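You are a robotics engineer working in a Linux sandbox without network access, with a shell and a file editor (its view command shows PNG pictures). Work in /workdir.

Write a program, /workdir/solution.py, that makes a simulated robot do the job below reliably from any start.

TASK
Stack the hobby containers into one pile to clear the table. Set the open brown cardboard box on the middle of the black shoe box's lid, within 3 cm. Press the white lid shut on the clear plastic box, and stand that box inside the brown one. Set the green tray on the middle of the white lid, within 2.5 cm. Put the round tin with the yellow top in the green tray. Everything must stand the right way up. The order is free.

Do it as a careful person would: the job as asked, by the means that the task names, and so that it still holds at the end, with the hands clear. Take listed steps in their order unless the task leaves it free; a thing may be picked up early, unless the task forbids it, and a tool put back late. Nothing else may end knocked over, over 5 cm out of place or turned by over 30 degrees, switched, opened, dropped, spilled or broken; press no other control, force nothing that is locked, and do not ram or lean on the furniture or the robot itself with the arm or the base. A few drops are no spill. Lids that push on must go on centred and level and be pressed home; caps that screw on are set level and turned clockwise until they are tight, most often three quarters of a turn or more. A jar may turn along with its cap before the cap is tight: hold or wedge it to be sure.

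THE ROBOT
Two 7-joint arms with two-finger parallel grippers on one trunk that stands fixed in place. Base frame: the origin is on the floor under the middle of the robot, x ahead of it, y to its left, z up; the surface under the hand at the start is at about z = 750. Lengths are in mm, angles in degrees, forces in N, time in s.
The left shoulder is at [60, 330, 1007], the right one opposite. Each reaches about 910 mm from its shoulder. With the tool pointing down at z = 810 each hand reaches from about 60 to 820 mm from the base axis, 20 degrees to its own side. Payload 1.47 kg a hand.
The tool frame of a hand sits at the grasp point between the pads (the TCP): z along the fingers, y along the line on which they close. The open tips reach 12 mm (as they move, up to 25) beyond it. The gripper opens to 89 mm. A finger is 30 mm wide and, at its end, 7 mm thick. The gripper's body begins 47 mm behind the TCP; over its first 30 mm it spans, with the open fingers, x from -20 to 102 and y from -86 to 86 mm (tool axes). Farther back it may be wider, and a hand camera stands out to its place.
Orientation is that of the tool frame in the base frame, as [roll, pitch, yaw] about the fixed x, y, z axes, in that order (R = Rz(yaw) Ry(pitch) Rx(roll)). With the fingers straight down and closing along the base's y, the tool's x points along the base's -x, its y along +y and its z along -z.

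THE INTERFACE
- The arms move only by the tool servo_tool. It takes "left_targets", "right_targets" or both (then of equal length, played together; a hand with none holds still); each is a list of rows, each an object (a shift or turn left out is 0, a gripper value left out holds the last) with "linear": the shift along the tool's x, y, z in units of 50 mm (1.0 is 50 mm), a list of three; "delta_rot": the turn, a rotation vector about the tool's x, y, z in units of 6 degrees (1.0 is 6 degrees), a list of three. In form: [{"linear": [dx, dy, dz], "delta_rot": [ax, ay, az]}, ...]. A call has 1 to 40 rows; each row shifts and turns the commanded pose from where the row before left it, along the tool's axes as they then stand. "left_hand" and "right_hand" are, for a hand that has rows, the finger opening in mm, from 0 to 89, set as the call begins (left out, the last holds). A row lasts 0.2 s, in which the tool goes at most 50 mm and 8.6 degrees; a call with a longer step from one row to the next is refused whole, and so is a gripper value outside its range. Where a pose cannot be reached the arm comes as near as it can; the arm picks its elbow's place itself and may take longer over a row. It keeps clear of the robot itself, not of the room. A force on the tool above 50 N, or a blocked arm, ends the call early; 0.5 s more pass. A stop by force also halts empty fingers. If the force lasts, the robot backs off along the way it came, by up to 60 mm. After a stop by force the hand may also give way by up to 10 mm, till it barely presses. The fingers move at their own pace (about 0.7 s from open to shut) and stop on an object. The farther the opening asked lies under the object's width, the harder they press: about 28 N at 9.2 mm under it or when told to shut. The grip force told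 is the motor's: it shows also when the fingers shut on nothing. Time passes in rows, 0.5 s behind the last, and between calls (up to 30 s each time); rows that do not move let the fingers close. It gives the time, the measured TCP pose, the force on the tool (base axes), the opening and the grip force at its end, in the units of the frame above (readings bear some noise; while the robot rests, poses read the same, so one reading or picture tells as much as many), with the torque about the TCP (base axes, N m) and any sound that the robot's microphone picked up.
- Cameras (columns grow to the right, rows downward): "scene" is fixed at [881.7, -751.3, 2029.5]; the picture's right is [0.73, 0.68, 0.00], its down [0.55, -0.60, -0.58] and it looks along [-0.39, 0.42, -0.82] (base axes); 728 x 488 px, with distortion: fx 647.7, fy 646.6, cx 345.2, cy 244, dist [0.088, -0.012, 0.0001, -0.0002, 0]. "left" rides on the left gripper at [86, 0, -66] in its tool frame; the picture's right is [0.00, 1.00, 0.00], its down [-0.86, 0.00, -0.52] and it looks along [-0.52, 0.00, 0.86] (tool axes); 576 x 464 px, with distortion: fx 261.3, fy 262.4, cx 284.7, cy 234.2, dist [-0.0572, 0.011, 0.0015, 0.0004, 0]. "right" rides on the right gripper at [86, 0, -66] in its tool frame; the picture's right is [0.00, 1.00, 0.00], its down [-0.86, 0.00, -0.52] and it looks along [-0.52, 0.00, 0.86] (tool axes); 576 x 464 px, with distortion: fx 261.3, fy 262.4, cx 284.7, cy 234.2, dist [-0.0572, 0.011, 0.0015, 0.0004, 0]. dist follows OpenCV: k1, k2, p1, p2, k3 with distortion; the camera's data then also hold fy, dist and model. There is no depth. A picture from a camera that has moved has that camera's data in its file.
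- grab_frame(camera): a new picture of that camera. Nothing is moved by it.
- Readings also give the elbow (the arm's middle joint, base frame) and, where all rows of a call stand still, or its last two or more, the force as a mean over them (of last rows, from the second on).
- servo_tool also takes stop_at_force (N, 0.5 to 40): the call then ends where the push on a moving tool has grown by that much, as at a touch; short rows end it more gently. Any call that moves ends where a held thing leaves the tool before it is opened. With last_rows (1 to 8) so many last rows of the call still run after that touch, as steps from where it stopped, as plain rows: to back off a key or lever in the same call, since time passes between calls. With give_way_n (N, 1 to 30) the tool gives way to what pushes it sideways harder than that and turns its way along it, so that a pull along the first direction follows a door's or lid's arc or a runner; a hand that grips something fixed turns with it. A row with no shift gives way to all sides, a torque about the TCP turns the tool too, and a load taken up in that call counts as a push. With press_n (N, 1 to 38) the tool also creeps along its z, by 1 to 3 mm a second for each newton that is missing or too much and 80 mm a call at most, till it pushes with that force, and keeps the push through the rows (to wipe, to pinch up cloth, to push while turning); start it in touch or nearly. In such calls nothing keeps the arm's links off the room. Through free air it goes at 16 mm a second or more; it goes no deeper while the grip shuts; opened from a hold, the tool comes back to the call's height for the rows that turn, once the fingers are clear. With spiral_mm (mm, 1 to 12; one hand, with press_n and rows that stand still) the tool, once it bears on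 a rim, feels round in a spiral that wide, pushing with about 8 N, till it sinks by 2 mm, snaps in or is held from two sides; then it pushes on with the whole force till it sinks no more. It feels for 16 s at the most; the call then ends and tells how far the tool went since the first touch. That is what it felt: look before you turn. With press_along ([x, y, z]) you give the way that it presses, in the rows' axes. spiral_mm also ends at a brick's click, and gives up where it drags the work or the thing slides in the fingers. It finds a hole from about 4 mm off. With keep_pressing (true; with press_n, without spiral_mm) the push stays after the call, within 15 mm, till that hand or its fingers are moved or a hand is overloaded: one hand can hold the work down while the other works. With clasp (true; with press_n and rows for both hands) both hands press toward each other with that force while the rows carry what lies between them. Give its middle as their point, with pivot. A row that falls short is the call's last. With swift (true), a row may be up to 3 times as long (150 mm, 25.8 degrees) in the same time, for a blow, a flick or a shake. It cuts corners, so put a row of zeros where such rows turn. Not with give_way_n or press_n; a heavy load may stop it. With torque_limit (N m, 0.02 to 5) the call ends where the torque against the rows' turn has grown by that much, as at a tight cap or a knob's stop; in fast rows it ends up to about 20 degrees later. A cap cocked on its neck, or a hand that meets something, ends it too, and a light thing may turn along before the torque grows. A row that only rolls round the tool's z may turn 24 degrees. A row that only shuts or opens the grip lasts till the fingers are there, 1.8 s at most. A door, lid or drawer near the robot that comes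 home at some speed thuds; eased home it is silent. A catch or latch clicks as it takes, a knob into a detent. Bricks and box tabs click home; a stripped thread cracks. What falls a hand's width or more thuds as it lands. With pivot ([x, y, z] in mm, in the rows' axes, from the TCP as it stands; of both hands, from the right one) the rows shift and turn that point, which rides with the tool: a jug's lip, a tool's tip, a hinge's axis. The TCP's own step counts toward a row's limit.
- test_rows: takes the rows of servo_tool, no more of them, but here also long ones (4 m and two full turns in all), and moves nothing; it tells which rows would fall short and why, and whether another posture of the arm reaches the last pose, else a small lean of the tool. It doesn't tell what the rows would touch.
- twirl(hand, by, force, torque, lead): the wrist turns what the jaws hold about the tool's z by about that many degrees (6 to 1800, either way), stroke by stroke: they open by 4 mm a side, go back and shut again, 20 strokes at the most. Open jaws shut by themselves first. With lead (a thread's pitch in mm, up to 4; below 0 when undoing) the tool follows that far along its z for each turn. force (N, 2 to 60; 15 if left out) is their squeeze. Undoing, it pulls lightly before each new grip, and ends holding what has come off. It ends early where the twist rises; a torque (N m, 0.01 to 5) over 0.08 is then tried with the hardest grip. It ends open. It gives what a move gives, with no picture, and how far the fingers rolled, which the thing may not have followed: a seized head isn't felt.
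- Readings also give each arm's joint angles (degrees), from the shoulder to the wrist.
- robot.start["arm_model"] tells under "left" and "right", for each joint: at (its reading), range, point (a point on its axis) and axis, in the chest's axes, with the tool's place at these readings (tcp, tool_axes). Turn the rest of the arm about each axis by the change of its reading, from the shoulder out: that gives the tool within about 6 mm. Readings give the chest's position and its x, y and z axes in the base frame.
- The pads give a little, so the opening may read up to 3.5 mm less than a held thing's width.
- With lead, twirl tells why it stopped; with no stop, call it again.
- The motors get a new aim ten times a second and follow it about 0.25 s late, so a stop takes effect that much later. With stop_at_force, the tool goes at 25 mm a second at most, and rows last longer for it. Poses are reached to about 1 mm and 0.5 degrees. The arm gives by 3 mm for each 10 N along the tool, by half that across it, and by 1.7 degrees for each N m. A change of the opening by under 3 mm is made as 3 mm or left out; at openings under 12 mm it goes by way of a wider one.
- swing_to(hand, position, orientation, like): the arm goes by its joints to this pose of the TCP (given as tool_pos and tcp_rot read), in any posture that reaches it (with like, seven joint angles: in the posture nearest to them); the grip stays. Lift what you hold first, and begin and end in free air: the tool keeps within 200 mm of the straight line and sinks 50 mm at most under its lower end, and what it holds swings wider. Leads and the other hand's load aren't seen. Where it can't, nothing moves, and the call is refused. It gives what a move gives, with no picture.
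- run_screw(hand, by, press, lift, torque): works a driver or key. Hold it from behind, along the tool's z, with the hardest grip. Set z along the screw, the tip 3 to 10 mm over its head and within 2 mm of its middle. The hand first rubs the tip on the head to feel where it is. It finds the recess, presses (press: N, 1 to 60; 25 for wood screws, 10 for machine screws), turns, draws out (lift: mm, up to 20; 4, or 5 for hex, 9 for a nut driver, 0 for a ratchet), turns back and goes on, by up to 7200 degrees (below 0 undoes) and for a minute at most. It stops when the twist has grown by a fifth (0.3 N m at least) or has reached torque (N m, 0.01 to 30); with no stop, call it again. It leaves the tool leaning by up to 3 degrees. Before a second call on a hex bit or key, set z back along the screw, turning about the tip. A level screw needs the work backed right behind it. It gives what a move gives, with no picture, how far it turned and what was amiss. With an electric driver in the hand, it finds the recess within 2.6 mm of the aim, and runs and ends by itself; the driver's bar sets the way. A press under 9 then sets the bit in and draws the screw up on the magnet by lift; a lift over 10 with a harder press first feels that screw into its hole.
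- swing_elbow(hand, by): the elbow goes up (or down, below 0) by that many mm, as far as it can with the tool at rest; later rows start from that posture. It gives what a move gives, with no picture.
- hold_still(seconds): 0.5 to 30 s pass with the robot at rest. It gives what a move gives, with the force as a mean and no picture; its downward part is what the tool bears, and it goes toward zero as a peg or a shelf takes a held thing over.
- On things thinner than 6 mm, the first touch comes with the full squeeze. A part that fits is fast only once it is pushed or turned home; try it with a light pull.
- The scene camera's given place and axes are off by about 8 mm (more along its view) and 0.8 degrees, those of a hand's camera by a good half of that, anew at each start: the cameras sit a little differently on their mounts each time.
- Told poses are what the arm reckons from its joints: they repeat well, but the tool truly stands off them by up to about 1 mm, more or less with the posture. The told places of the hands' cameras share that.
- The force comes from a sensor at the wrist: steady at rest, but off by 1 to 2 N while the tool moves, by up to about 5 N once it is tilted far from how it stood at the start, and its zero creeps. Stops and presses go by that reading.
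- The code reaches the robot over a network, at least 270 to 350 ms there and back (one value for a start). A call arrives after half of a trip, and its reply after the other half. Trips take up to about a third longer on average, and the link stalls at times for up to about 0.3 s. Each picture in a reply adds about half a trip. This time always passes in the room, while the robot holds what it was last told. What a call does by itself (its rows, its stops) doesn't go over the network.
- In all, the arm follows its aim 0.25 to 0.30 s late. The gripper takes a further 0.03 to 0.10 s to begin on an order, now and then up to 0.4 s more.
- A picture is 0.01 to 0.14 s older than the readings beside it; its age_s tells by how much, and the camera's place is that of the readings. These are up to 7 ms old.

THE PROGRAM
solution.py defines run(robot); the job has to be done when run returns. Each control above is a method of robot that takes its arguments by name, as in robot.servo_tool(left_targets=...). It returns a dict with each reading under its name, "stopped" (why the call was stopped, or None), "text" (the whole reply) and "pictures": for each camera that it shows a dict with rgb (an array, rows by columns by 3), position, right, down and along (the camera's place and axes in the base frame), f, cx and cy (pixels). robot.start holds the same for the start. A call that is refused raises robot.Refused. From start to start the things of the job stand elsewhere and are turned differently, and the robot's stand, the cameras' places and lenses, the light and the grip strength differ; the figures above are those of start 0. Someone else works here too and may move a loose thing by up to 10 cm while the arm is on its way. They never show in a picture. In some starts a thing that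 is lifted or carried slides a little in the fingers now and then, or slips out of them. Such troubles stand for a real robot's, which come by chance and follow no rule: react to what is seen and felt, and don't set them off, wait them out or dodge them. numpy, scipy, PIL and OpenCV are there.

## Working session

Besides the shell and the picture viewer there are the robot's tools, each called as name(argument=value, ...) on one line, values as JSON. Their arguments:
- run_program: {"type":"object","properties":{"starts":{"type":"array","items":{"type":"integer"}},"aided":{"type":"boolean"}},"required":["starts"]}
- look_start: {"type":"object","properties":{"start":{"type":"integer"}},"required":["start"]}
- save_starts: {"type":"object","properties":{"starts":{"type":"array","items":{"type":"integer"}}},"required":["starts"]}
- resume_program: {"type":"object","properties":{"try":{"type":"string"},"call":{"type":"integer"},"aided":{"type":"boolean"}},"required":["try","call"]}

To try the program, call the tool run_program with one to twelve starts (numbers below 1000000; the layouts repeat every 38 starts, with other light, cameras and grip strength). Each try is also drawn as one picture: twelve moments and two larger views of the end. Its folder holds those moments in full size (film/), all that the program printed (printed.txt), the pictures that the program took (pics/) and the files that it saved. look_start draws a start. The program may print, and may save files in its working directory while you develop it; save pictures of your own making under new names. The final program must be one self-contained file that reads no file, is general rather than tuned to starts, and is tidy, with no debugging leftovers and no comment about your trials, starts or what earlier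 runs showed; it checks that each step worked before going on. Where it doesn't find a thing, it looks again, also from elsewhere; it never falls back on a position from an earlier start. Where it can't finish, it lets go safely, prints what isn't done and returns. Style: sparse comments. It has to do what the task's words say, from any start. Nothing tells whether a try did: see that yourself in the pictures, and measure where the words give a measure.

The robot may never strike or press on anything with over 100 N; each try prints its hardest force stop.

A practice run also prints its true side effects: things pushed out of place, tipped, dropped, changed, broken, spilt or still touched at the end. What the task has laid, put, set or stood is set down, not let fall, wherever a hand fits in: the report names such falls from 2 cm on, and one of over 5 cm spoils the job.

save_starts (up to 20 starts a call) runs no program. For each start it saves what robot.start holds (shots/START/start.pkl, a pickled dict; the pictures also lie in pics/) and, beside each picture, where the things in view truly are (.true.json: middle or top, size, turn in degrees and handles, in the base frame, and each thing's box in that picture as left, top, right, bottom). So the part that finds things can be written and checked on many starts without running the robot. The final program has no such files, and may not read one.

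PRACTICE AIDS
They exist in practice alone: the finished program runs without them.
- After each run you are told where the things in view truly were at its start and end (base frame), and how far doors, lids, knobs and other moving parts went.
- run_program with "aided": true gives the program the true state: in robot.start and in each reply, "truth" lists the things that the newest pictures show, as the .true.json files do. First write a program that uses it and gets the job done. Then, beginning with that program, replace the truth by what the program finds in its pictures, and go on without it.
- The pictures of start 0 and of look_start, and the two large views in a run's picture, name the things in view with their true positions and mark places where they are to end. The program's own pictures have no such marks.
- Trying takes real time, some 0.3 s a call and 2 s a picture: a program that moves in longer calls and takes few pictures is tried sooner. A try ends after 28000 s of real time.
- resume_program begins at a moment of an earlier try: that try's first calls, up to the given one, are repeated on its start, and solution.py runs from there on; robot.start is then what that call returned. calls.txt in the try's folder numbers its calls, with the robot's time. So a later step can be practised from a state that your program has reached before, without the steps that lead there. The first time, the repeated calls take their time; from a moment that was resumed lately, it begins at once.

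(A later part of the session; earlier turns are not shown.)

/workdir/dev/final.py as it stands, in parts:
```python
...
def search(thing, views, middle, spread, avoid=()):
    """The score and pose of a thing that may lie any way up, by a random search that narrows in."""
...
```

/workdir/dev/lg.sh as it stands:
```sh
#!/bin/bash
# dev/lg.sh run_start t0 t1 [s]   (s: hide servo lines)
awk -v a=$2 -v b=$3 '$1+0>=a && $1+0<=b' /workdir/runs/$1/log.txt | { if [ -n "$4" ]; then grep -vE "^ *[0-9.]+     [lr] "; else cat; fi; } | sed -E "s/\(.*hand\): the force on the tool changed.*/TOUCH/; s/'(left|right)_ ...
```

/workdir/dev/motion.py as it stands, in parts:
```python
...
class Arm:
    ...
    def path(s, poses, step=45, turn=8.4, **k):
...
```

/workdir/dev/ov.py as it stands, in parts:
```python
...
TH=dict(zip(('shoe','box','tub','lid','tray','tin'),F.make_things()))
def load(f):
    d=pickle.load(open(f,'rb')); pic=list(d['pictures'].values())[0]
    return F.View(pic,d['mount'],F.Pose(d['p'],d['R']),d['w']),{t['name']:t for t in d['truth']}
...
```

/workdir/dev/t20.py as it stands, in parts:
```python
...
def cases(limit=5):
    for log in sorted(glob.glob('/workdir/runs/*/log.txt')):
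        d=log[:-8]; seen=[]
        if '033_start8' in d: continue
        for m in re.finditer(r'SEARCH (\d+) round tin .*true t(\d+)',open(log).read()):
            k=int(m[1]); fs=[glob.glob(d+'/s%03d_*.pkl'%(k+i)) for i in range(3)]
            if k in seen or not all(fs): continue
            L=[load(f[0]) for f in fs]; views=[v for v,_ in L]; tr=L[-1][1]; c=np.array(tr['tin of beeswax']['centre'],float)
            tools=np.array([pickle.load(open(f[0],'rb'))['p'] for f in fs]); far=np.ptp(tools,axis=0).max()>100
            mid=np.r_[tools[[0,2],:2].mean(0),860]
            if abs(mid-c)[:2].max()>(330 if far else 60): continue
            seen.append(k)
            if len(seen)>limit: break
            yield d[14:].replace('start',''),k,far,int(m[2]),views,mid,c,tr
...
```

View /workdir/runs/072_start214/film.png

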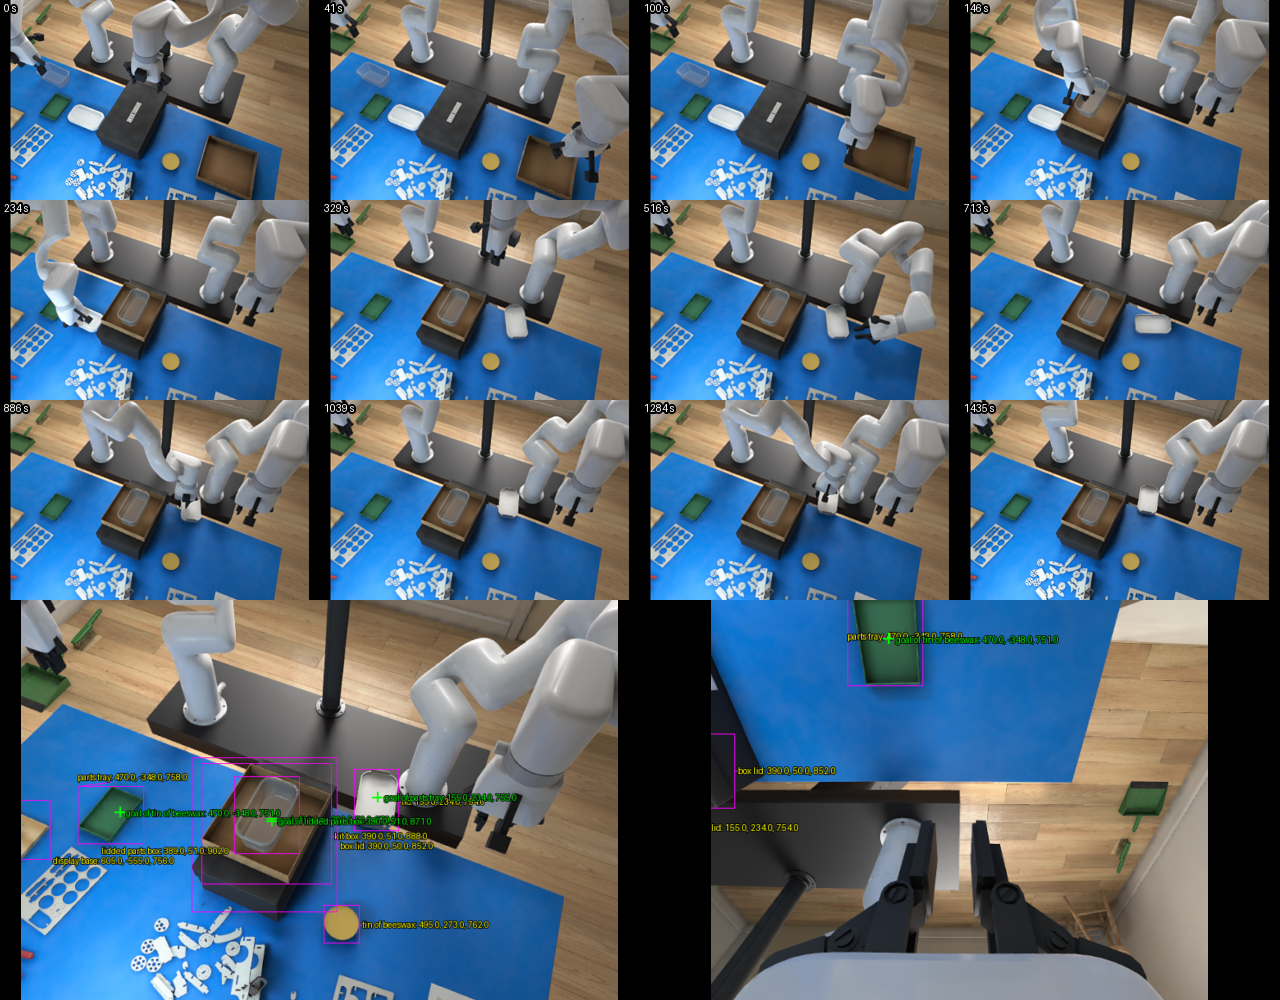

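```bash
cd /workdir && dev/lg.sh 072_start214 424 560 | grep -vE "FOLLOW" | head -60; echo ...; dev/lg.sh 072_start214 560 1435 s | grep -E "SURVEY|SAY|OPT|RESC|TAKE" | head -60
```

```text
 433.2 l 27 [479.1, 480.0, 1201.1] [179.9, 0.0, 90.2] F [-0.2, -0.4, 0.2] w 29.9 
 436.9 l 12 [340.4, 450.7, 1099.2] [-179.9, -0.1, -0.1] F [0.2, -0.3, 0.2] w 29.9 
 440.1 r 12 [481.0, -480.1, 1199.1] [179.6, 0.1, -90.1] F [0.0, 0.0, -0.5] w 20.0 
 443.9 r 12 [339.7, -450.1, 1099.8] [-179.9, -0.2, 0.2] F [0.1, 0.1, -0.1] w 20.0 
 443.9 OPTION left 28 lean 45.1 cost 0.0 land 74.3 lean 60.7 [344.1, 490.8, 838.3] z 888.3
 443.9 CAN True
 452.4 l 31 {h: 28.0} [334.4, 306.2, 849.0] [-171.8, -44.4, -160.3] F [-0.3, -1.1, 0.1] w 26.8 
 453.7 l 2 [334.8, 305.4, 849.2] [-171.1, -44.2, -161.3] F [-0.4, -0.8, 0.0] w 26.8 
 458.3 l 19 {'saf': 3} [289.0, 278.1, 795.1] [-171.5, -44.5, -160.8] F [0.2, -0.8, 0.0] w 26.8 
 459.9 l 3 {h: 0.0} [289.0, 278.1, 795.3] [-171.5, -44.5, -160.8] F [0.13, -0.83, -0.01] w 0.0 
 459.9 SAY Trying again: the white lid is not between the fingers.
 461.8 l 3 {h: 28.0} [289.0, 278.1, 795.3] [-171.5, -44.5, -160.8] F [0.13, -0.82, -0.01] w 28.1 
 464.0 l 7 [334.0, 304.8, 848.6] [-171.5, -44.5, -160.8] F [-0.1, -0.8, 0.3] w 28.1 
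 464.0 LETGO
 468.7 l 19 [279.6, 188.0, 1169.5] [179.8, -0.1, -94.3] F [0.0, 0.0, 0.6] w 28.1 
 472.3 l 12 [368.6, 305.9, 1170.8] [-180.0, 0.0, -4.5] F [0.1, -0.1, 0.6] w 28.1 
 476.0 l 12 [295.6, 437.0, 1170.1] [179.8, -0.1, 85.8] F [0.4, -0.1, 0.6] w 28.1 
 476.0 SEARCH 74 white lid 0.95 [258.7, 312.4, 775.2] y26.1 t178.7 ERR [1.9, 1.0, 8.7] 0.1 (true t180)
 481.0 l 7 [319.6, 311.5, 1009.6] [-179.8, -0.1, 105.1] F [0.0, -0.1, 0.6] w 28.1 
 485.3 l 15 [319.4, 307.1, 1010.0] [-179.9, -0.1, -5.1] F [0.3, -0.3, 0.6] w 28.1 
 489.6 l 15 [318.0, 302.9, 1009.5] [-180.0, -0.2, -114.8] F [0.4, 0.1, 0.5] w 28.1 
 489.6 SEARCH 77 white lid 0.90 [259.1, 313.1, 756.4] y-154.5 t5.0 ERR [1.3, -0.3, 6.9] -0.5 (true t180)
 489.6 SURVEY white lid misses 3 [259.0, 314.7, 772.7] y-154.8 t174.1 ERR [0.5, -0.2, 6.3] -0.8 (true t180)
 498.6 l 27 [481.3, 478.9, 1200.3] [180.0, 0.0, 89.7] F [0.2, 0.0, 0.3] w 28.1 
 502.2 l 12 [339.9, 449.7, 1100.5] [180.0, -0.1, 0.3] F [0.4, -0.1, 0.3] w 28.1 
 505.5 r 12 [480.5, -480.3, 1200.1] [179.9, -0.1, -90.2] F [0.0, 0.0, -0.6] w 20.0 
 509.2 r 12 [339.0, -450.5, 1100.4] [179.8, -0.1, 0.0] F [0.1, 0.0, 0.0] w 20.0 
 509.2 OPTION left 41 lean 61.9 cost 0.0 land 70.2 lean 53.8 [323.3, 452.1, 803.6] z 853.6
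 509.2 CAN True
 516.1 l 23 {h: 28.0} [301.5, 425.3, 822.7] [-179.5, -61.7, -65.3] F [-1.7, -0.4, 0.6] w 28.1 
 517.4 l 2 [299.7, 424.6, 824.1] [-179.6, -61.6, -65.3] F [-1.6, -0.3, 0.4] w 28.1 
 522.0 l 19 {'saf': 3} [328.7, 363.9, 788.5] [-178.5, -62.1, -66.2] F [-1.9, -0.1, 0.4] w 28.1 
 523.9 l 3 {h: 0.0} [328.6, 364.1, 788.7] [-178.9, -62.1, -65.8] F [-1.78, -0.23, 0.94] w 3.6 
 525.5 l 4 [328.2, 363.7, 800.4] [-178.5, -62.1, -66.3] F [-1.8, -0.1, -0.2] w 3.6 
 527.3 l 5 [328.4, 364.6, 853.1] [-179.2, -61.8, -65.4] F [-1.8, -0.3, -0.1] w 3.6 
 531.8 l 38 [326.3, 406.0, 853.4] [-179.8, -7.6, 22.2] F [0.3, 0.2, 0.5] w 0.0 row 18 (left hand): the held thing left the tool; the commanded 
 531.8 SAY Trying again: the white lid slipped out.
 533.7 l 3 {h: 28.0} [326.4, 405.8, 853.2] [-179.7, -7.6, 22.2] F [0.22, 0.0, 0.63] w 28.1 
 535.7 l 6 [317.4, 401.6, 928.2] [-179.7, -7.7, 22.2] F [0.1, 0.0, 0.6] w 28.1 
 535.7 LETGO
 540.4 l 19 [353.4, 217.0, 1169.6] [179.8, -0.2, -90.8] F [0.1, -0.1, 0.7] w 28.1 
 544.1 l 12 [464.9, 327.3, 1171.2] [-179.7, -0.3, -0.3] F [0.1, 0.0, 0.3] w 28.1 
 547.8 l 12 [355.1, 436.1, 1169.6] [179.9, 0.3, 89.5] F [0.5, 0.2, 0.5] w 28.1 
 547.8 SEARCH 82 white lid 0.92 [289.7, 304.3, 760.6] y-63.7 t8.5 ERR [-0.5, -0.4, 11.0] 1.3 (true t180)
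 553.6 l 7 [317.8, 304.6, 1010.1] [-179.7, -0.1, 103.4] F [0.2, 0.3, 0.9] w 28.1 
 557.9 l 15 [319.2, 300.7, 1010.6] [-180.0, 0.0, -6.3] F [0.2, 0.1, 0.5] w 28.1 
...
 562.2 SURVEY white lid misses 0 [289.6, 302.8, 754.1] y114.8 t1.2 ERR [1.3, 0.2, 4.6] -0.2 (true t180)
 598.5 SAY Trying again: the white lid is not between the fingers.
 633.7 SURVEY white lid misses 1 [285.2, 300.9, 754.3] y114.7 t0.5 ERR [1.1, -0.2, 4.8] -0.3 (true t180)
 664.6 SAY Trying again: the white lid is not between the fingers.
 692.5 SURVEY white lid misses 2 [278.5, 298.2, 773.8] y-65.9 t173.5 ERR [1.1, -1.1, 7.4] 0.1 (true t180)
 713.0 OPTION left 17 lean 49.5 cost 0.0 land 70.2 lean 53.8 [343.3, 397.1, 803.6] z 1028.6
 743.9 SAY Trying again: the white lid slipped out.
 774.5 SURVEY white lid misses 0 [198.5, 258.7, 758.9] y-160.2 t12.8 ERR [-0.2, -0.9, 11.2] -0.2 (true t175)
 810.6 SAY Trying again: the white lid is not between the fingers.
 845.1 SURVEY white lid misses 1 [194.8, 261.5, 758.6] y20.1 t13.2 ERR [-1.0, -0.9, 10.9] -0.9 (true t175)
 887.8 SAY Trying again: the white lid is not between the fingers.
 926.4 SURVEY white lid misses 2 [186.6, 257.7, 773.9] y19.1 t167.2 ERR [-0.3, -0.6, 9.6] 0.1 (true t175)
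 946.7 OPTION left 53 lean 51.5 cost 5.0 land 65.0 lean 59.0 [327.0, 418.1, 832.7] z 1032.7
 964.6 SAY Trying again: the white lid is not between the fingers.
1016.6 SURVEY white lid misses 3 [176.4, 246.7, 773.7] y15.6 t167.6 ERR [0.3, -0.8, 10.4] -0.4 (true t176)
1037.6 OPTION left 54 lean 59.3 cost 125.0 land 55.7 lean 60.3 [322.0, 412.1, 824.6] z 1049.6
1056.2 SAY Trying again: the white lid is not between the fingers.
1132.4 SURVEY white lid misses 4 [166.8, 235.7, 756.0] y-166.6 t12.3 ERR [3.9, 0.3, 10.3] 0.4 (true t176)
1152.6 OPTION right 2 lean 12.3 cost 3 land 0.0 lean 0.0 [366.2, -241.8, 788.0] z 1026.4
1152.6 OPTION right 3 lean 12.3 cost 4 land 0.0 lean 0.0 [323.8, -168.2, 788.0] z 1026.4
1152.6 OPTION right 2 lean 12.3 cost 3 land 0.0 lean 0.0 [426.2, -241.8, 788.0] z 1026.4
1152.6 OPTION right 1 lean 12.3 cost 66 land 0.0 lean 0.0 [305.8, -137.0, 788.0] z 1013.0
1152.6 OPTION right 2 lean 12.3 cost 3 land 0.0 lean 0.0 [465.0, -247.5, 788.0] z 1026.4
1152.6 OPTION right 3 lean 12.3 cost 4 land 0.0 lean 0.0 [366.2, -168.2, 788.0] z 1026.4
1152.6 OPTION right 3 lean 12.3 cost 4 land 0.0 lean 0.0 [381.8, -183.8, 788.0] z 1026.4
1152.6 OPTION right 1 lean 12.3 cost 66 land 0.0 lean 0.0 [326.5, -205.0, 788.0] z 1013.0
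1152.6 OPTION right 1 lean 12.3 cost 66 land 0.0 lean 0.0 [384.2, -137.0, 788.0] z 1013.0
1152.6 OPTION right 4 lean 12.3 cost 62 land 0.0 lean 0.0 [384.3, -137.0, 788.0] z 1025.1
1152.6 OPTION right 4 lean 12.3 cost 62 land 0.0 lean 0.0 [413.0, -244.2, 788.0] z 1025.1
1152.6 OPTION right 4 lean 12.3 cost 62 land 0.0 lean 0.0 [444.2, -273.0, 788.0] z 1025.1
1152.6 OPTION right 5 lean 12.3 cost 60 land 0.0 lean 0.0 [305.8, -137.0, 788.0] z 1025.1
1152.6 OPTION right 5 lean 12.3 cost 60 land 0.0 lean 0.0 [405.0, -126.5, 788.0] z 1025.1
1152.6 OPTION right 7 lean 12.3 cost 102 land 0.0 lean 0.0 [323.8, -168.2, 788.0] z 1013.0
1152.6 OPTION right 5 lean 12.3 cost 60 land 0.0 lean 0.0 [465.0, -126.5, 788.0] z 1025.1
1152.6 OPTION right 7 lean 12.3 cost 102 land 0.0 lean 0.0 [368.2, -183.7, 788.0] z 1013.0
1152.6 OPTION right 7 lean 12.3 cost 102 land 0.0 lean 0.0 [465.0, -162.5, 788.0] z 1013.0
1152.6 OPTION right 6 lean 12.3 cost 102 land 0.0 lean 0.0 [366.2, -168.2, 788.0] z 1013.0
1152.6 OPTION left 2 lean 12.3 cost 3 land 0.0 lean 0.0 [370.0, 327.5, 788.0] z 1001.4
1152.6 OPTION right 6 lean 12.3 cost 102 land 0.0 lean 0.0 [381.8, -226.3, 788.0] z 1013.0
1152.6 OPTION right 6 lean 12.3 cost 102 land 0.0 lean 0.0 [383.8, -241.8, 788.0] z 1013.0
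1152.6 OPTION left 4 lean 12.3 cost 62 land 0.0 lean 0.0 [370.0, 291.5, 788.0] z 975.1
1152.6 OPTION left 2 lean 12.3 cost 3 land 0.0 lean 0.0 [348.8, 333.2, 788.0] z 1001.4
1152.6 OPTION left 5 lean 12.3 cost 60 land 0.0 lean 0.0 [370.0, 448.5, 788.0] z 975.1
1152.6 OPTION left 2 lean 12.3 cost 3 land 0.0 lean 0.0 [416.2, 453.2, 788.0] z 1001.4
1152.6 OPTION left 5 lean 12.3 cost 60 land 0.0 lean 0.0 [438.0, 409.2, 788.0] z 975.1
1152.6 OPTION left 4 lean 12.3 cost 62 land 0.0 lean 0.0 [438.0, 330.8, 788.0] z 975.1
1152.6 OPTION left 3 lean 12.3 cost 4 land 0.0 lean 0.0 [348.8, 406.8, 788.0] z 1001.4
1152.6 OPTION right 0 lean 12.3 cost 61 land 0.0 lean 0.0 [365.8, -273.0, 788.0] z 1013.0
1152.6 OPTION left 5 lean 12.3 cost 60 land 0.0 lean 0.0 [380.0, 508.5, 788.0] z 975.1
1152.6 OPTION right 0 lean 12.3 cost 61 land 0.0 lean 0.0 [405.0, -283.5, 788.0] z 1013.0
1152.6 OPTION left 3 lean 12.3 cost 4 land 0.0 lean 0.0 [343.2, 451.2, 788.0] z 1001.4
1152.6 OPTION left 4 lean 12.3 cost 62 land 0.0 lean 0.0 [448.5, 370.0, 788.0] z 975.1
1152.6 OPTION right 0 lean 12.3 cost 61 land 0.0 lean 0.0 [425.8, -273.0, 788.0] z 1013.0
1152.6 OPTION left 3 lean 12.3 cost 4 land 0.0 lean 0.0 [406.8, 391.2, 788.0] z 1001.4
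1152.6 OPTION left 0 lean 12.3 cost 61 land 0.0 lean 0.0 [370.0, 291.5, 788.0] z 1013.0
1152.6 OPTION left 0 lean 12.3 cost 61 land 0.0 lean 0.0 [395.0, 411.5, 788.0] z 1013.0
1152.6 OPTION left 0 lean 12.3 cost 61 land 0.0 lean 0.0 [330.8, 302.0, 788.0] z 1013.0
1152.6 OPTION left 7 lean 12.3 cost 102 land 0.0 lean 0.0 [348.8, 406.8, 788.0] z 988.0
1152.6 SAY Trying again: the white lid lies out of reach.
1246.1 SURVEY white lid misses 5 [159.2, 231.9, 756.2] y-167.2 t12.4 ERR [-0.2, -1.6, 10.5] -0.2 (true t176)
```

```bash
cd /workdir && cat dev/crop.py; cat dev/ov.py; ls runs/072_start214 | head -30; cat dev/wrap.py | head -120
```

```text
"""crop.py out name pkl...: crops round the true thing"""
import sys; sys.path.insert(0,'/workdir/dev')
from ov import *
ims=[]
for f in sys.argv[3:]:
    v,tr=load(f); c=np.array(tr[NAMES[TH[sys.argv[2]].name]]['centre'],float)
    uv=v.project(c[None])[0]; r=70*v.picture['f']/v.rays(c[None])[1][0]
    M=np.array([[100/r,0,100-uv[0]*100/r],[0,100/r,100-uv[1]*100/r]])
    im=cv2.warpAffine(v.picture['rgb'][...,::-1],M,(200,200),flags=cv2.INTER_CUBIC)
    cv2.putText(im,f.split('runs/')[-1][:17].replace('start',''),(3,12),0,0.4,(0,0,255),1); ims.append(im)
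while len(ims)%6: ims.append(ims[0]*0)
cv2.imwrite(sys.argv[1],np.vstack([np.hstack(ims[i:i+6]) for i in range(0,len(ims),6)]))
"""overlay: python dev/ov.py out.png pkl name [truth|fit]"""
import sys,pickle
sys.path.insert(0,'/workdir/dev')
import numpy as np,cv2
import final as F
NAMES={'black shoe box':'shoe box','brown box':'kit box','clear box':'lidded parts box','white lid':'lid','green tray':'parts tray','round tin':'tin of beeswax'}
TH=dict(zip(('shoe','box','tub','lid','tray','tin'),F.make_things()))
def load(f):
    d=pickle.load(open(f,'rb')); pic=list(d['pictures'].values())[0]
    return F.View(pic,d['mount'],F.Pose(d['p'],d['R']),d['w']),{t['name']:t for t in d['truth']}
def truepose(th,tr):
    t=tr[NAMES[th.name]]; c=np.array(t['centre'],float); c[2]-=t['size'][2]/2
    if th.name=='black shoe box': c[2]=750
    return F.Pose(c,F.rot('z',t['yaw']))
def draw(v,th,pose,S=2,im=None):
    if im is None:
        im=cv2.resize(v.picture['rgb'][...,::-1],None,fx=S,fy=S,interpolation=cv2.INTER_CUBIC).copy()
        m=cv2.resize(v.free,None,fx=S,fy=S,interpolation=cv2.INTER_NEAREST)==0
        im[m]=(im[m]*0.6).astype(np.uint8)
    e=v.edges(th,pose,4); mis=v.misfit(pose,e); uv=v.project(pose@e[0])
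    for p,q,d,m in zip(uv,e[1],e[3],mis):
        cv2.circle(im,tuple(((p+.5)*S).astype(int).tolist()),1,(0,255,0) if d and abs(m)<1.5 else (0,0,255),-1)
        if d and abs(m)>=1.5: cv2.circle(im,tuple(((q+.5)*S).astype(int).tolist()),1,(0,255,255),-1)
    return im
if __name__=='__main__':
    ims=[]
    for a in sys.argv[2:]:
        f,n=a.split(':')[:2]; v,tr=load(f); th=TH[n]; p=truepose(th,tr)
        sl=getattr(F,a.split(':')[2]) if a.count(':')>1 else None
        if sl: p=F.fit(th,p,[v],sl)
        print(f,n,p.p.round(1),round(p.yaw,1),round(p.tilt,1),round(v.match(th,p),2))
        ims.append(draw(v,th,p,1.5 if len(sys.argv)>3 else 2))
    while len(ims)>1 and len(ims)%2: ims.append(ims[0]*0)
    cv2.imwrite(sys.argv[1],ims[0] if len(ims)==1 else np.vstack([np.hstack(ims[i:i+2]) for i in range(0,len(ims),2)]))
calls.txt
film
film.png
log.txt
pics
printed.txt
s000_overviews.pkl
s001_inspect.pkl
s002_calibrate.pkl
s003_calibrate.pkl
s004_calibrate.pkl
s005_calibrate.pkl
s006_overviews.pkl
s007_inspect.pkl
s008_calibrate.pkl
s009_calibrate.pkl
s010_calibrate.pkl
s011_calibrate.pkl
s012_overviews.pkl
s013_overviews.pkl
s014_overviews.pkl
s015_overviews.pkl
s016_inspect.pkl
s017_prepare.pkl
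s018_prepare.pkl
s019_inspect.pkl
s020_confirm.pkl
s021_confirm.pkl
s022_take.pkl
s023_put.pkl


# ======== dev wrapper
import pickle as _pk, sys as _sys, traceback as _tb
_LOG=open('log.txt','w'); _TR={}; _N=[0]; _T=[0]
_NAMES={'black shoe box':'shoe box','brown box':'kit box','clear box':'lidded parts box','white lid':'lid','green tray':'parts tray','round tin':'tin of beeswax'}
def _log(*a): _print('%6.1f'%_T[0],*[np.round(x,1).tolist() if isinstance(x,(np.ndarray,np.floating,float)) else x for x in a],file=_LOG,flush=True)
_print=print
def _say(*a): _log('SAY',*a); _print(*a)
def _err(thing,pose):
    if pose is None: return 'NONE'
    s='%s y%.1f t%.1f'%(pose.p.round(1).tolist(),pose.yaw,pose.tilt); t=_TR.get(_NAMES[thing.name])
    if t:
        c=np.array(t['centre']); d=(pose@[0,0,t['size'][2]/2]-c)@rot('z',t['yaw'])
        s+=' ERR %s %.1f (true t%d)'%(d.round(1).tolist(),0 if thing.round else wrap(pose.yaw-t['yaw'],180),t['tilt'])
    return s
class _Robot:
    def __init__(s,r): s.r=r; s.start=r.start; s.Refused=r.Refused
    def __getattr__(s,n):
        def call(**k):
            r=getattr(s.r,n)(**k); _T[0]=r.get('time_s',_T[0])
            for t in r.get('truth',[]):
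                if 'centre' in t: _TR[t['name']]=t
            if n=='test_rows' and 'every row is in reach' not in r['text']: _log('TEST',r['text'][:300].replace('\n',' | '))
            if n=='servo_tool':
                a='left' if 'left_targets' in k else 'right'
                snd=[l for l in r['text'].split('\n') if l.startswith('heard')]
                _log('   ',a[0],len(k[a+'_targets']),{q:v for q,v in k.items() if 'targets' not in q} or '',r[a+'_tool_pos'],r[a+'_tcp_rot'],'F',r.get(a+'_mean force',r[a+'_wrist_force']),'w',r[a+'_gripper_width'],(r['stopped'] or '')[11:75],snd or '')
            return r
        return call
def _hook(cls,name,f):
    old=getattr(cls,name)
    def new(*a,**k):
        r=old(*a,**k); f(r,*a,**k); return r
    setattr(cls,name,new)
def _looked(v,arm):
    f=_sys._getframe(2)
    while f.f_code.co_name in ('look_from','<listcomp>','new','search_from','<genexpr>'): f=f.f_back
    v.n=_N[0]; _N[0]+=1; v.why=f.f_code.co_name
    _pk.dump(dict(pictures={arm.side:v.picture},p=arm.tool.p,R=arm.tool.R,w=arm.opening,mount=arm.mount.copy(),truth=list(_TR.values())),open('s%03d_%s.pkl'%(v.n,v.why),'wb'))
_hook(Arm,'look',_looked)
_hook(Job,'plan',lambda r,j,t,*a:_log('PLAN',t.name,r[0].side,r[1].pose.p,'head',heading((t.pose@r[1].pose).R),'tilt',r[1].pose.lean))
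_hook(Job,'calibrate',lambda r,j,arm,t:_log('CAL',arm.side,np.round(arm.mount,2).tolist(),_err(t,t.pose)))
_hook(Job,'lid_level',lambda r,j,*a:_log('LEVEL',r-j.tub.pose.p[2]-61))
_hook(Job,'nudge',lambda r,j,*a:_log('NUDGE',a[:2]))
_hook(Job,'survey',lambda r,j,t:_log('SURVEY',t.name,'misses',t.misses,_err(t,t.pose)))
_hook(Job,'ferry',lambda r,j,arm,t,g,end,gr:_log('OPTION',arm.side,t.rescues.index(g),'lean',(t.pose@g.pose).lean,'cost',j.grasp_cost(t,g,[t.pose@g.pose],gr),'land',t.landing(g).tilt,'lean',end.lean,end.p,'z',r[0].p[2]))
_hook(Arm,'can_follow',lambda r,a,p:_log('CAN',r))
_hook(Arm,'unfold',lambda r,a:_log('UNFOLD',a.side,r))
_hook(Job,'prepare',lambda r,j:_log('SHOE',_err(j.shoe,j.shoe.pose)))
_hook(Arm,'let_go',lambda r,a,*x:_log('LETGO'))
_search=search
def search(t,views,m,s,*a):
    r=_search(t,views,m,s,*a); _log('SEARCH',views[0].n,t.name,'%.2f'%r[0],_err(t,r[1])); return r
_locate,_track,_run,_follow=locate,track,run,follow
def follow(v,t,*a,**k):
    p=_follow(v,t,*a,**k); _log('FOLLOW',v.n,v.why,t.name,'%.2f'%(v.match(t,p) if p else 0),_err(t,p)); return p
def locate(v,t,*a,**k):
    p=_locate(v,t,*a,**k); _log('SEE',v.n,v.why,t.name,'%.2f'%(v.match(t,p) if p else 0),_err(t,p)); return p
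def track(v,t,*a,**k):
    p=_track(v,t,*a,**k); _log('TRACK',v.n,v.why,t.name,'%.2f'%(v.match(t,p) if p else 0),_err(t,p)); return p
def run(robot):
    import builtins
    globals()['print']=lambda *a,**k:_print(*a,**k) if k else _say(*a)
    try: _run(_Robot(robot))
    except Exception: _log('CRASH',_tb.format_exc()); raise
```

```bash
cd /workdir && d=runs/072_start214; python dev/crop.py /tmp/c.png lid $d/s04[6-9]* $d/s05[0-5]* $d/s08[5-7]* $d/s10[1-5]* 2>&1; python - <<'EOF'
import cv2
im=cv2.imread('/tmp/c.png'); print(im.shape)
EOF
sed -i 's/r=70\*/r=float(__import__("os").environ.get("R",70))*/' dev/crop.py; R=120 python dev/crop.py /tmp/c.png lid $d/s04[6-9]* $d/s05[0-5]* $d/s08[5-7]* $d/s10[1-5]*
```

```text
(600, 1200, 3)
```

View /tmp/c.png

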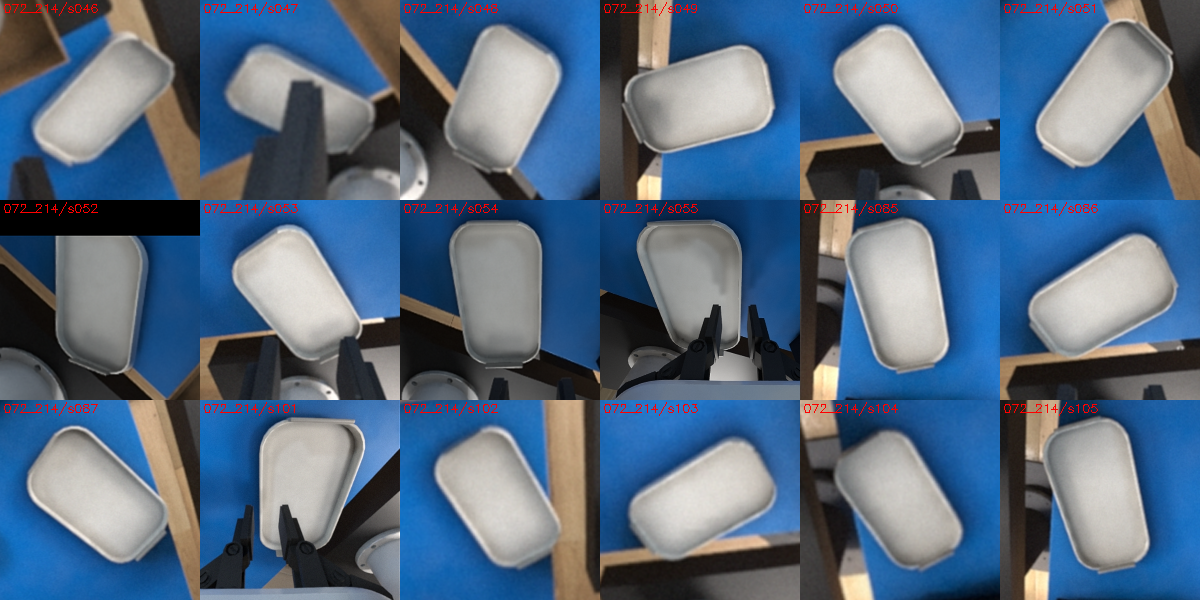

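```bash
cd /workdir && cat > dev/t22.py <<'EOF'
"""collect lid surveys"""
import sys,glob,re,pickle; sys.path.insert(0,'/workdir/dev')
from ov import *
lid=TH['lid']
def cases():
    out=[]
    for log in sorted(glob.glob('/workdir/runs/*/log.txt')):
        d=log[:-8]; last=None; S=[]
        for line in open(log):
            m=re.search(r'SEARCH (\d+) white lid ([\d.]+) \[(.*?)\] y(\S+) t(\S+) ERR \[(.*?)\].*true t(\d+)',line)
            if m: S.append(m)
            m=re.search(r'SURVEY white lid misses (\d+) \[(.*?)\] y(\S+) t(\S+) ERR \[(.*?)\] (\S+) .true t(\d+)',line)
            if m and S:
                p=np.array(eval(m[2]))
                best=None
                for s in S:
                    k=int(s[1]); fs=[glob.glob(d+'/s%03d_*.pkl'%(k+i)) for i in range(3)]
                    if not all(fs): continue
                    tools=np.array([pickle.load(open(f[0],'rb'))['p'] for f in fs])
                    if np.ptp(tools,axis=0).max()>100: continue
                    if np.linalg.norm(np.array(eval(s[3]))-p)<40: best=[f[0] for f in fs]
                if best: out.append((d[14:].replace('start',''),best,p,float(m[4]),eval(m[5]),int(m[7])))
                S=[]
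    return out
if __name__=='__main__':
    C=cases(); pickle.dump(C,open('/tmp/lidcases.pkl','wb'))
    for c in C: print(c[0],c[1][0][-22:-14],c[2],'est t',c[3],'err',c[4],'true',c[5],'WRONG' if (c[3]>90)!=(c[5]>90) else '')
EOF
python dev/t22.py
```

```text
032_2 start2/s [ 603.7 -100.5  778.6] est t 169.5 err (-0.3, 0.2, 2.2) true 170 
032_2 start2/s [ 457.6 -150.9  755.1] est t 3.6 err (-0.5, -0.4, 0.6) true 3 
033_4 start4/s [ 605.5 -152.4  769.6] est t 179.4 err (0.2, 0.6, 3.1) true 180 
033_4 start4/s [ 491.2 -302.2  755.4] est t 3.8 err (-0.5, 0.7, 0.9) true 3 
033_6 start6/s [ 534.2 -364.2  772.1] est t 178.0 err (1.0, 0.1, 3.6) true 179 
033_6 start6/s [ 392.8 -500.8  755.1] est t 3.2 err (-1.2, -0.3, 0.6) true 3 
033_7 start7/s [ 222.9 -231.6  770. ] est t 179.5 err (0.2, -1.0, 3.5) true 180 
033_7 start7/s [ 470.1 -537.2  755.1] est t 3.2 err (-0.5, -0.7, 0.6) true 3 
039_26 t26/s034 [490.6  22.5 928.1] est t 16.6 err (0.4, -1.6, 0.3) true 16 
039_26 t26/s042 [455.3 358.8 755.7] est t 3.6 err (0.7, -1.3, 1.2) true 3 
039_26 t26/s055 [437.2  52.8 930.3] est t 7.6 err (0.8, -1.2, -0.3) true 8 
039_26 t26/s063 [428.9 433.1 756. ] est t 3.5 err (0.4, -1.0, 1.5) true 3 
039_26 t26/s076 [438.1  53.  932.3] est t 10.3 err (-0.2, -1.6, 0.7) true 11 
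039_26 t26/s084 [434.4  56.9 945.3] est t 175.9 err (1.0, -1.2, -0.1) true 4 WRONG
039_26 t26/s092 [433.7  57.6 928.1] est t 4.5 err (0.0, -1.3, -0.4) true 5 
039_36 t36/s047 [ 508.8 -130.3  754.9] est t 3.7 err (-0.1, -0.1, 0.4) true 3 
040_107 107/s034 [ 502.8 -175.2  755.1] est t 3.5 err (0.7, -0.1, 0.6) true 3 
040_107 107/s054 [589.2 -71.9 794.9] est t 63.5 err (-0.4, -0.5, 0.7) true 64 
040_107 107/s062 [590.2 -83.5 801.5] est t 120.4 err (-0.2, -1.1, 1.2) true 60 WRONG
040_107 107/s070 [597.4 -91.1 754.9] est t 3.7 err (-1.1, -0.9, 0.3) true 3 
040_107 107/s078 [ 450.3 -322.1  755.5] est t 3.7 err (-0.2, -1.0, 1.0) true 3 
040_108 108/s034 [ 503.8 -172.6  755. ] est t 3.5 err (1.1, 1.8, 0.5) true 3 
041_0 rt0/s034 [ 408.  -183.2  755.3] est t 3.5 err (-0.1, 0.4, 0.8) true 3 
041_107 107/s034 [493.2  14.6 926.2] est t 15.3 err (-0.2, 0.5, 0.4) true 15 
041_107 107/s042 [481.8  12.9 944. ] est t 163.3 err (-0.1, 0.2, -0.2) true 16 WRONG
041_107 107/s050 [480.6  17.3 926.5] est t 16.2 err (0.2, 0.2, -0.3) true 16 
041_107 107/s058 [430.8 314.3 754.1] est t 3.2 err (-0.7, -0.3, -0.4) true 3 
041_17 t17/s038 [ 545.3 -143.6  769.6] est t 179.1 err (-0.5, 0.3, 3.1) true 180 
041_17 t17/s046 [ 383.7 -242.4  754.7] est t 4.0 err (-0.3, 0.0, 0.2) true 3 
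041_17 t17/s056 [ 384.5 -242.2  771.8] est t 176.2 err (-0.1, -0.1, 0.3) true 3 WRONG
041_17 t17/s064 [ 383.2 -239.7  754.9] est t 3.7 err (0.2, -0.1, 0.4) true 3 
041_17 t17/s072 [ 408.  -250.3  754.7] est t 3.8 err (0.0, -0.6, 0.2) true 3 
041_17 t17/s083 [ 573.7 -299.9  782. ] est t 173.6 err (-0.3, -0.1, 2.5) true 174 
041_17 t17/s091 [ 369.9 -430.   769.8] est t 178.6 err (0.1, -0.1, 3.3) true 180 
041_17 t17/s099 [ 333.1 -167.1  770. ] est t 179.4 err (-0.1, 0.1, 3.5) true 180 
041_17 t17/s107 [ 408.9 -466.7  754.8] est t 3.5 err (0.1, 0.7, 0.3) true 3 
041_17 t17/s121 [477.  531.6 770.5] est t 179.5 err (-1.0, -1.6, 3.0) true 180 
041_17 t17/s129 [294.4 282.9 752.9] est t 0.5 err (-116.6, 3.1, -75.6) true 77 
041_17 t17/s139 [296.7 279.1 753.3] est t 0.5 err (-1.2, -0.5, 3.8) true 180 WRONG
041_17 t17/s149 [299.2 274.6 770.4] est t 179.7 err (-1.8, -0.7, 3.9) true 180 
041_17 t17/s157 [524.3 500.  771.4] est t 178.0 err (0.6, -1.0, 2.9) true 179 
041_17 t17/s165 [411.6 405.2 755.1] est t 3.3 err (1.6, -0.7, 0.6) true 3 
041_22 t22/s034 [ 509.3 -229.1  755.2] est t 3.5 err (0.6, 0.3, 0.7) true 3 
041_22 t22/s045 [ 454.5 -204.8  755.5] est t 3.5 err (-0.6, 0.6, 1.0) true 3 
041_22 t22/s056 [537.2 349.6 754.5] est t 3.4 err (0.1, -0.7, -0.0) true 3 
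041_22 t22/s068 [317.6 148.5 753.1] est t 4.2 err (0.0, 0.6, -0.5) true 4 
041_22 t22/s080 [443.4 -11.9 932.2] est t 8.8 err (-0.2, -0.0, -0.4) true 9 
041_22 t22/s088 [447.3 -23.1 948.5] est t 171.2 err (-0.5, 1.1, 0.1) true 9 WRONG
041_22 t22/s096 [449.3 -20.5 931.8] est t 8.6 err (-1.1, 0.4, 0.2) true 9 
041_22 t22/s104 [ 464.3 -294.7  755. ] est t 3.2 err (-0.9, -0.2, 0.5) true 3 
041_3 rt3/s034 [ 457.4 -177.4  754.6] est t 3.5 err (-1.1, -0.5, 0.1) true 3 
041_3 rt3/s045 [470.9 206.  765. ] est t 16.5 err (-1.0, -1.7, 0.2) true 16 
041_3 rt3/s053 [470.2 201.5 781.3] est t 163.4 err (-1.2, -1.3, 0.1) true 16 WRONG
041_3 rt3/s061 [471.3 206.4 764.3] est t 13.4 err (-0.6, -1.7, -0.4) true 13 
041_3 rt3/s069 [ 390.7 -412.7  754.8] est t 3.5 err (1.8, -0.4, 0.3) true 3 
041_3 rt3/s080 [404.2  97.2 910.6] est t 51.7 err (0.4, 1.2, 0.9) true 51 
041_3 rt3/s088 [401.2 107.7 919.7] est t 132.3 err (1.1, 1.6, 0.0) true 47 WRONG
041_3 rt3/s096 [400.5  95.2 907.9] est t 47.6 err (1.1, 1.6, -0.3) true 47 
041_3 rt3/s104 [376.7 535.9 755.5] est t 3.1 err (1.2, 0.7, 1.0) true 3 
041_3 rt3/s115 [392.3 406.6 755.4] est t 3.1 err (0.7, 1.3, 0.9) true 3 
041_3 rt3/s126 [394.2 436.1 755.6] est t 3.1 err (0.7, 0.8, 1.1) true 3 
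041_3 rt3/s137 [314.  580.  770.8] est t 178.1 err (28.6, -24.3, -33.7) true 157 
041_3 rt3/s145 [379.1 363.5 756. ] est t 3.6 err (0.9, 1.6, 1.5) true 3 
041_3 rt3/s156 [379.2 329.2 755.7] est t 3.2 err (0.7, 1.9, 1.2) true 3 
041_36 t36/s069 [ 526.4 -113.4  754.7] est t 3.6 err (-0.0, -0.6, 0.2) true 3 
041_36 t36/s080 [537.3 -96.6 754.8] est t 3.7 err (0.2, 0.3, 0.3) true 3 
041_36 t36/s091 [ 527.1 -105.3  769.4] est t 179.7 err (-0.3, -0.2, 2.9) true 180 
041_36 t36/s099 [ 497.8 -395.4  754.8] est t 3.2 err (0.0, 0.0, 0.3) true 3 
066_206 206/s034 [479.9  65.8 927.3] est t 17.4 err (1.0, -0.2, -0.6) true 17 
066_206 206/s042 [438.4 365.7 754.8] est t 3.8 err (-0.1, -0.1, 0.3) true 3 
066_207 207/s065 [ 276.4 -113.2  769.9] est t 179.6 err (0.5, -0.5, 3.4) true 180 
066_207 207/s073 [ 377.6 -466.3  755.2] est t 3.2 err (0.7, 0.3, 0.7) true 3 
066_211 211/s058 [437.2 113.5 930.8] est t 11.9 err (0.9, 0.2, -0.8) true 12 
066_211 211/s066 [438.  119.8 931. ] est t 12.1 err (0.7, -0.4, -0.7) true 12 
066_211 211/s074 [433.6 458.8 754.4] est t 3.4 err (0.1, -0.1, -0.1) true 3 
067_211 211/s003 [437.2 113.3 930.8] est t 12.0 err (0.9, 0.1, -0.9) true 12 
068_206 206/s003 [480.   65.8 927.5] est t 17.4 err (1.0, -0.2, -0.4) true 17 
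072_214 214/s038 [ 465.9 -178.1  754.8] est t 3.4 err (-0.4, -0.2, 0.3) true 3 
072_214 214/s049 [264.5 303.1 756.6] est t 6.5 err (1.3, 0.6, 7.0) true 180 WRONG
072_214 214/s059 [262.1 308.5 754. ] est t 1.7 err (0.1, 0.2, 4.5) true 180 WRONG
072_214 214/s069 [259.1 314.7 772.7] est t 174.0 err (0.5, -0.1, 6.2) true 180 
072_214 214/s077 [259.  314.7 772.7] est t 174.1 err (0.5, -0.2, 6.3) true 180 
072_214 214/s085 [289.6 302.8 754.1] est t 1.2 err (1.3, 0.2, 4.6) true 180 WRONG
072_214 214/s095 [285.2 300.9 754.3] est t 0.5 err (1.1, -0.2, 4.8) true 180 WRONG
072_214 214/s105 [278.5 298.2 773.8] est t 173.5 err (1.1, -1.1, 7.4) true 180 
072_214 214/s113 [198.5 258.7 758.9] est t 12.8 err (-0.2, -0.9, 11.2) true 175 WRONG
072_214 214/s123 [194.8 261.5 758.6] est t 13.2 err (-1.0, -0.9, 10.9) true 175 WRONG
072_214 214/s134 [186.6 257.7 773.9] est t 167.2 err (-0.3, -0.6, 9.6) true 175 
072_214 214/s145 [176.4 246.7 773.7] est t 167.6 err (0.3, -0.8, 10.4) true 176 
072_214 214/s156 [166.8 235.7 756. ] est t 12.3 err (3.9, 0.3, 10.3) true 176 WRONG
072_214 214/s173 [159.2 231.9 756.2] est t 12.4 err (-0.2, -1.6, 10.5) true 176 WRONG
072_214 214/s196 [387.1  51.9 912. ] est t 20.4 err (185.5, -226.7, 165.9) true 176 WRONG
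072_216 216/s072 [495.9  33.1 925.3] est t 16.4 err (0.1, 0.0, -0.6) true 16 
072_217 217/s034 [ 471.9 -198.2  755.2] est t 3.6 err (-1.1, 0.9, 0.7) true 3 
```

```bash
cd /workdir && grep -n "SAY" runs/072_start216/log.txt | head -20; dev/lg.sh 072_start216 385 520 s | head -70
```

```text
79: 139.1 SAY Trying again: the clear box slipped out.
175: 365.3 SAY Trying again: the clear box slipped out.
237: 483.9 SAY Trying again: the white lid slipped out.
261: 541.7 SAY Trying again: the white lid has been moved.
273: 563.2 SAY Trying again: the white lid has been moved.
285: 585.0 SAY Trying again: the white lid has been moved.
299: 610.1 SAY Trying again: the white lid has been moved.
309: 630.8 SAY Trying again: the white lid has been moved.
321: 652.2 SAY Trying again: the white lid has been moved.
333: 675.0 SAY Trying again: the white lid has been moved.
447: 873.8 SAY The pile is complete.
 396.5 SEE 55 sightings white lid 0.00 NONE
 396.5 SEE 56 sightings white lid 0.82 [509.1, -172.8, 752.9] y89.9 t0.9 ERR [-7.2, -1.0, -1.6] -0.1 (true t3)
 396.5 SEARCH 55 clear box 1.00 [397.9, -494.3, 752.0] y89.9 t2.5 ERR [1.0, -0.5, 2.5] -0.1 (true t0)
 396.5 FOLLOW 56 sightings brown box 0.00 NONE
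 396.5 SURVEY clear box misses 0 [395.2, -493.2, 750.1] y89.6 t0.7 ERR [0.1, -1.5, 0.6] -0.4 (true t0)
 408.6 FOLLOW 58 inspect brown box 0.75 [441.0, 57.3, 870.0] y-88.7 t0.0 ERR [0.7, 1.0, 0.0] 0.3 (true t0)
 414.7 SEE 59 inspect clear box 1.00 [396.0, -493.0, 750.0] y89.6 t0.0 ERR [-0.0, -1.0, 0.5] -0.4 (true t0)
 414.7 PLAN clear box right [0.0, 37.2, 34.0] head -90.4 tilt 6.0
 419.0 SEE 60 confirm clear box 1.00 [395.7, -492.8, 750.0] y89.7 t0.0 ERR [-0.2, -1.3, 0.5] -0.3 (true t0)
 421.4 SEE 61 confirm clear box 1.00 [395.8, -493.0, 750.0] y89.6 t0.0 ERR [-0.0, -1.2, 0.5] -0.4 (true t0)
 429.5 TRACK 62 take clear box 0.87 [395.8, -492.9, 748.8] y89.7 t0.6 ERR [-0.2, -0.9, -1.7] -0.3 (true t0)
 439.2 TRACK 63 put clear box 0.87 [440.5, 57.5, 954.2] y179.7 t0.9 ERR [-0.7, 0.0, -1.3] -0.3 (true t1)
 439.2 FOLLOW 63 put brown box 0.80 [439.3, 57.9, 870.0] y-88.8 t0.0 ERR [0.1, -0.7, 0.0] 0.2 (true t0)
 454.0 LETGO
 456.9 SEE 64 inspect clear box 1.00 [438.9, 57.8, 871.5] y-179.9 t0.0 ERR [-0.1, -1.2, 0.0] 0.1 (true t0)
 456.9 FOLLOW 64 inspect brown box 0.76 [440.1, 57.0, 870.0] y-88.6 t0.0 ERR [1.0, 0.0, 0.0] 0.4 (true t0)
 460.3 SEE 65 inspect white lid 1.00 [508.8, -180.7, 754.5] y89.9 t3.5 ERR [1.2, -1.1, 0.0] -0.1 (true t3)
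 460.3 PLAN white lid right [0.0, -42.5, 38.0] head -90.1 tilt 0.0
 465.7 SEE 66 confirm white lid 1.00 [508.8, -180.2, 754.6] y-90.1 t3.5 ERR [0.7, -1.2, 0.1] -0.1 (true t3)
 468.4 SEE 67 confirm white lid 0.99 [509.4, -180.0, 754.7] y-90.0 t3.7 ERR [0.6, -0.6, 0.2] -0.0 (true t3)
 476.1 TRACK 68 take white lid 0.94 [509.4, -179.9, 754.9] y-90.1 t3.9 ERR [0.4, -0.6, -0.6] -0.1 (true t3)
 483.9 SAY Trying again: the white lid slipped out.
 487.6 LETGO
 503.4 SEARCH 69 white lid 0.88 [496.7, 31.2, 929.6] y171.2 t25.1 ERR [1.3, -3.1, 3.3] 0.2 (true t16)
 517.7 SEARCH 72 white lid 0.95 [497.9, 27.1, 942.1] y170.8 t159.0 ERR [-0.2, -1.2, 0.1] -0.2 (true t16)
 517.7 FOLLOW 73 sightings clear box 0.80 [439.7, 60.4, 871.5] y-178.5 t0.0 ERR [-0.3, -0.6, 0.0] -0.5 (true t0)
 517.7 SURVEY white lid misses 0 [495.9, 33.1, 925.3] y171.3 t16.4 ERR [0.1, 0.0, -0.6] 0.3 (true t16)
```

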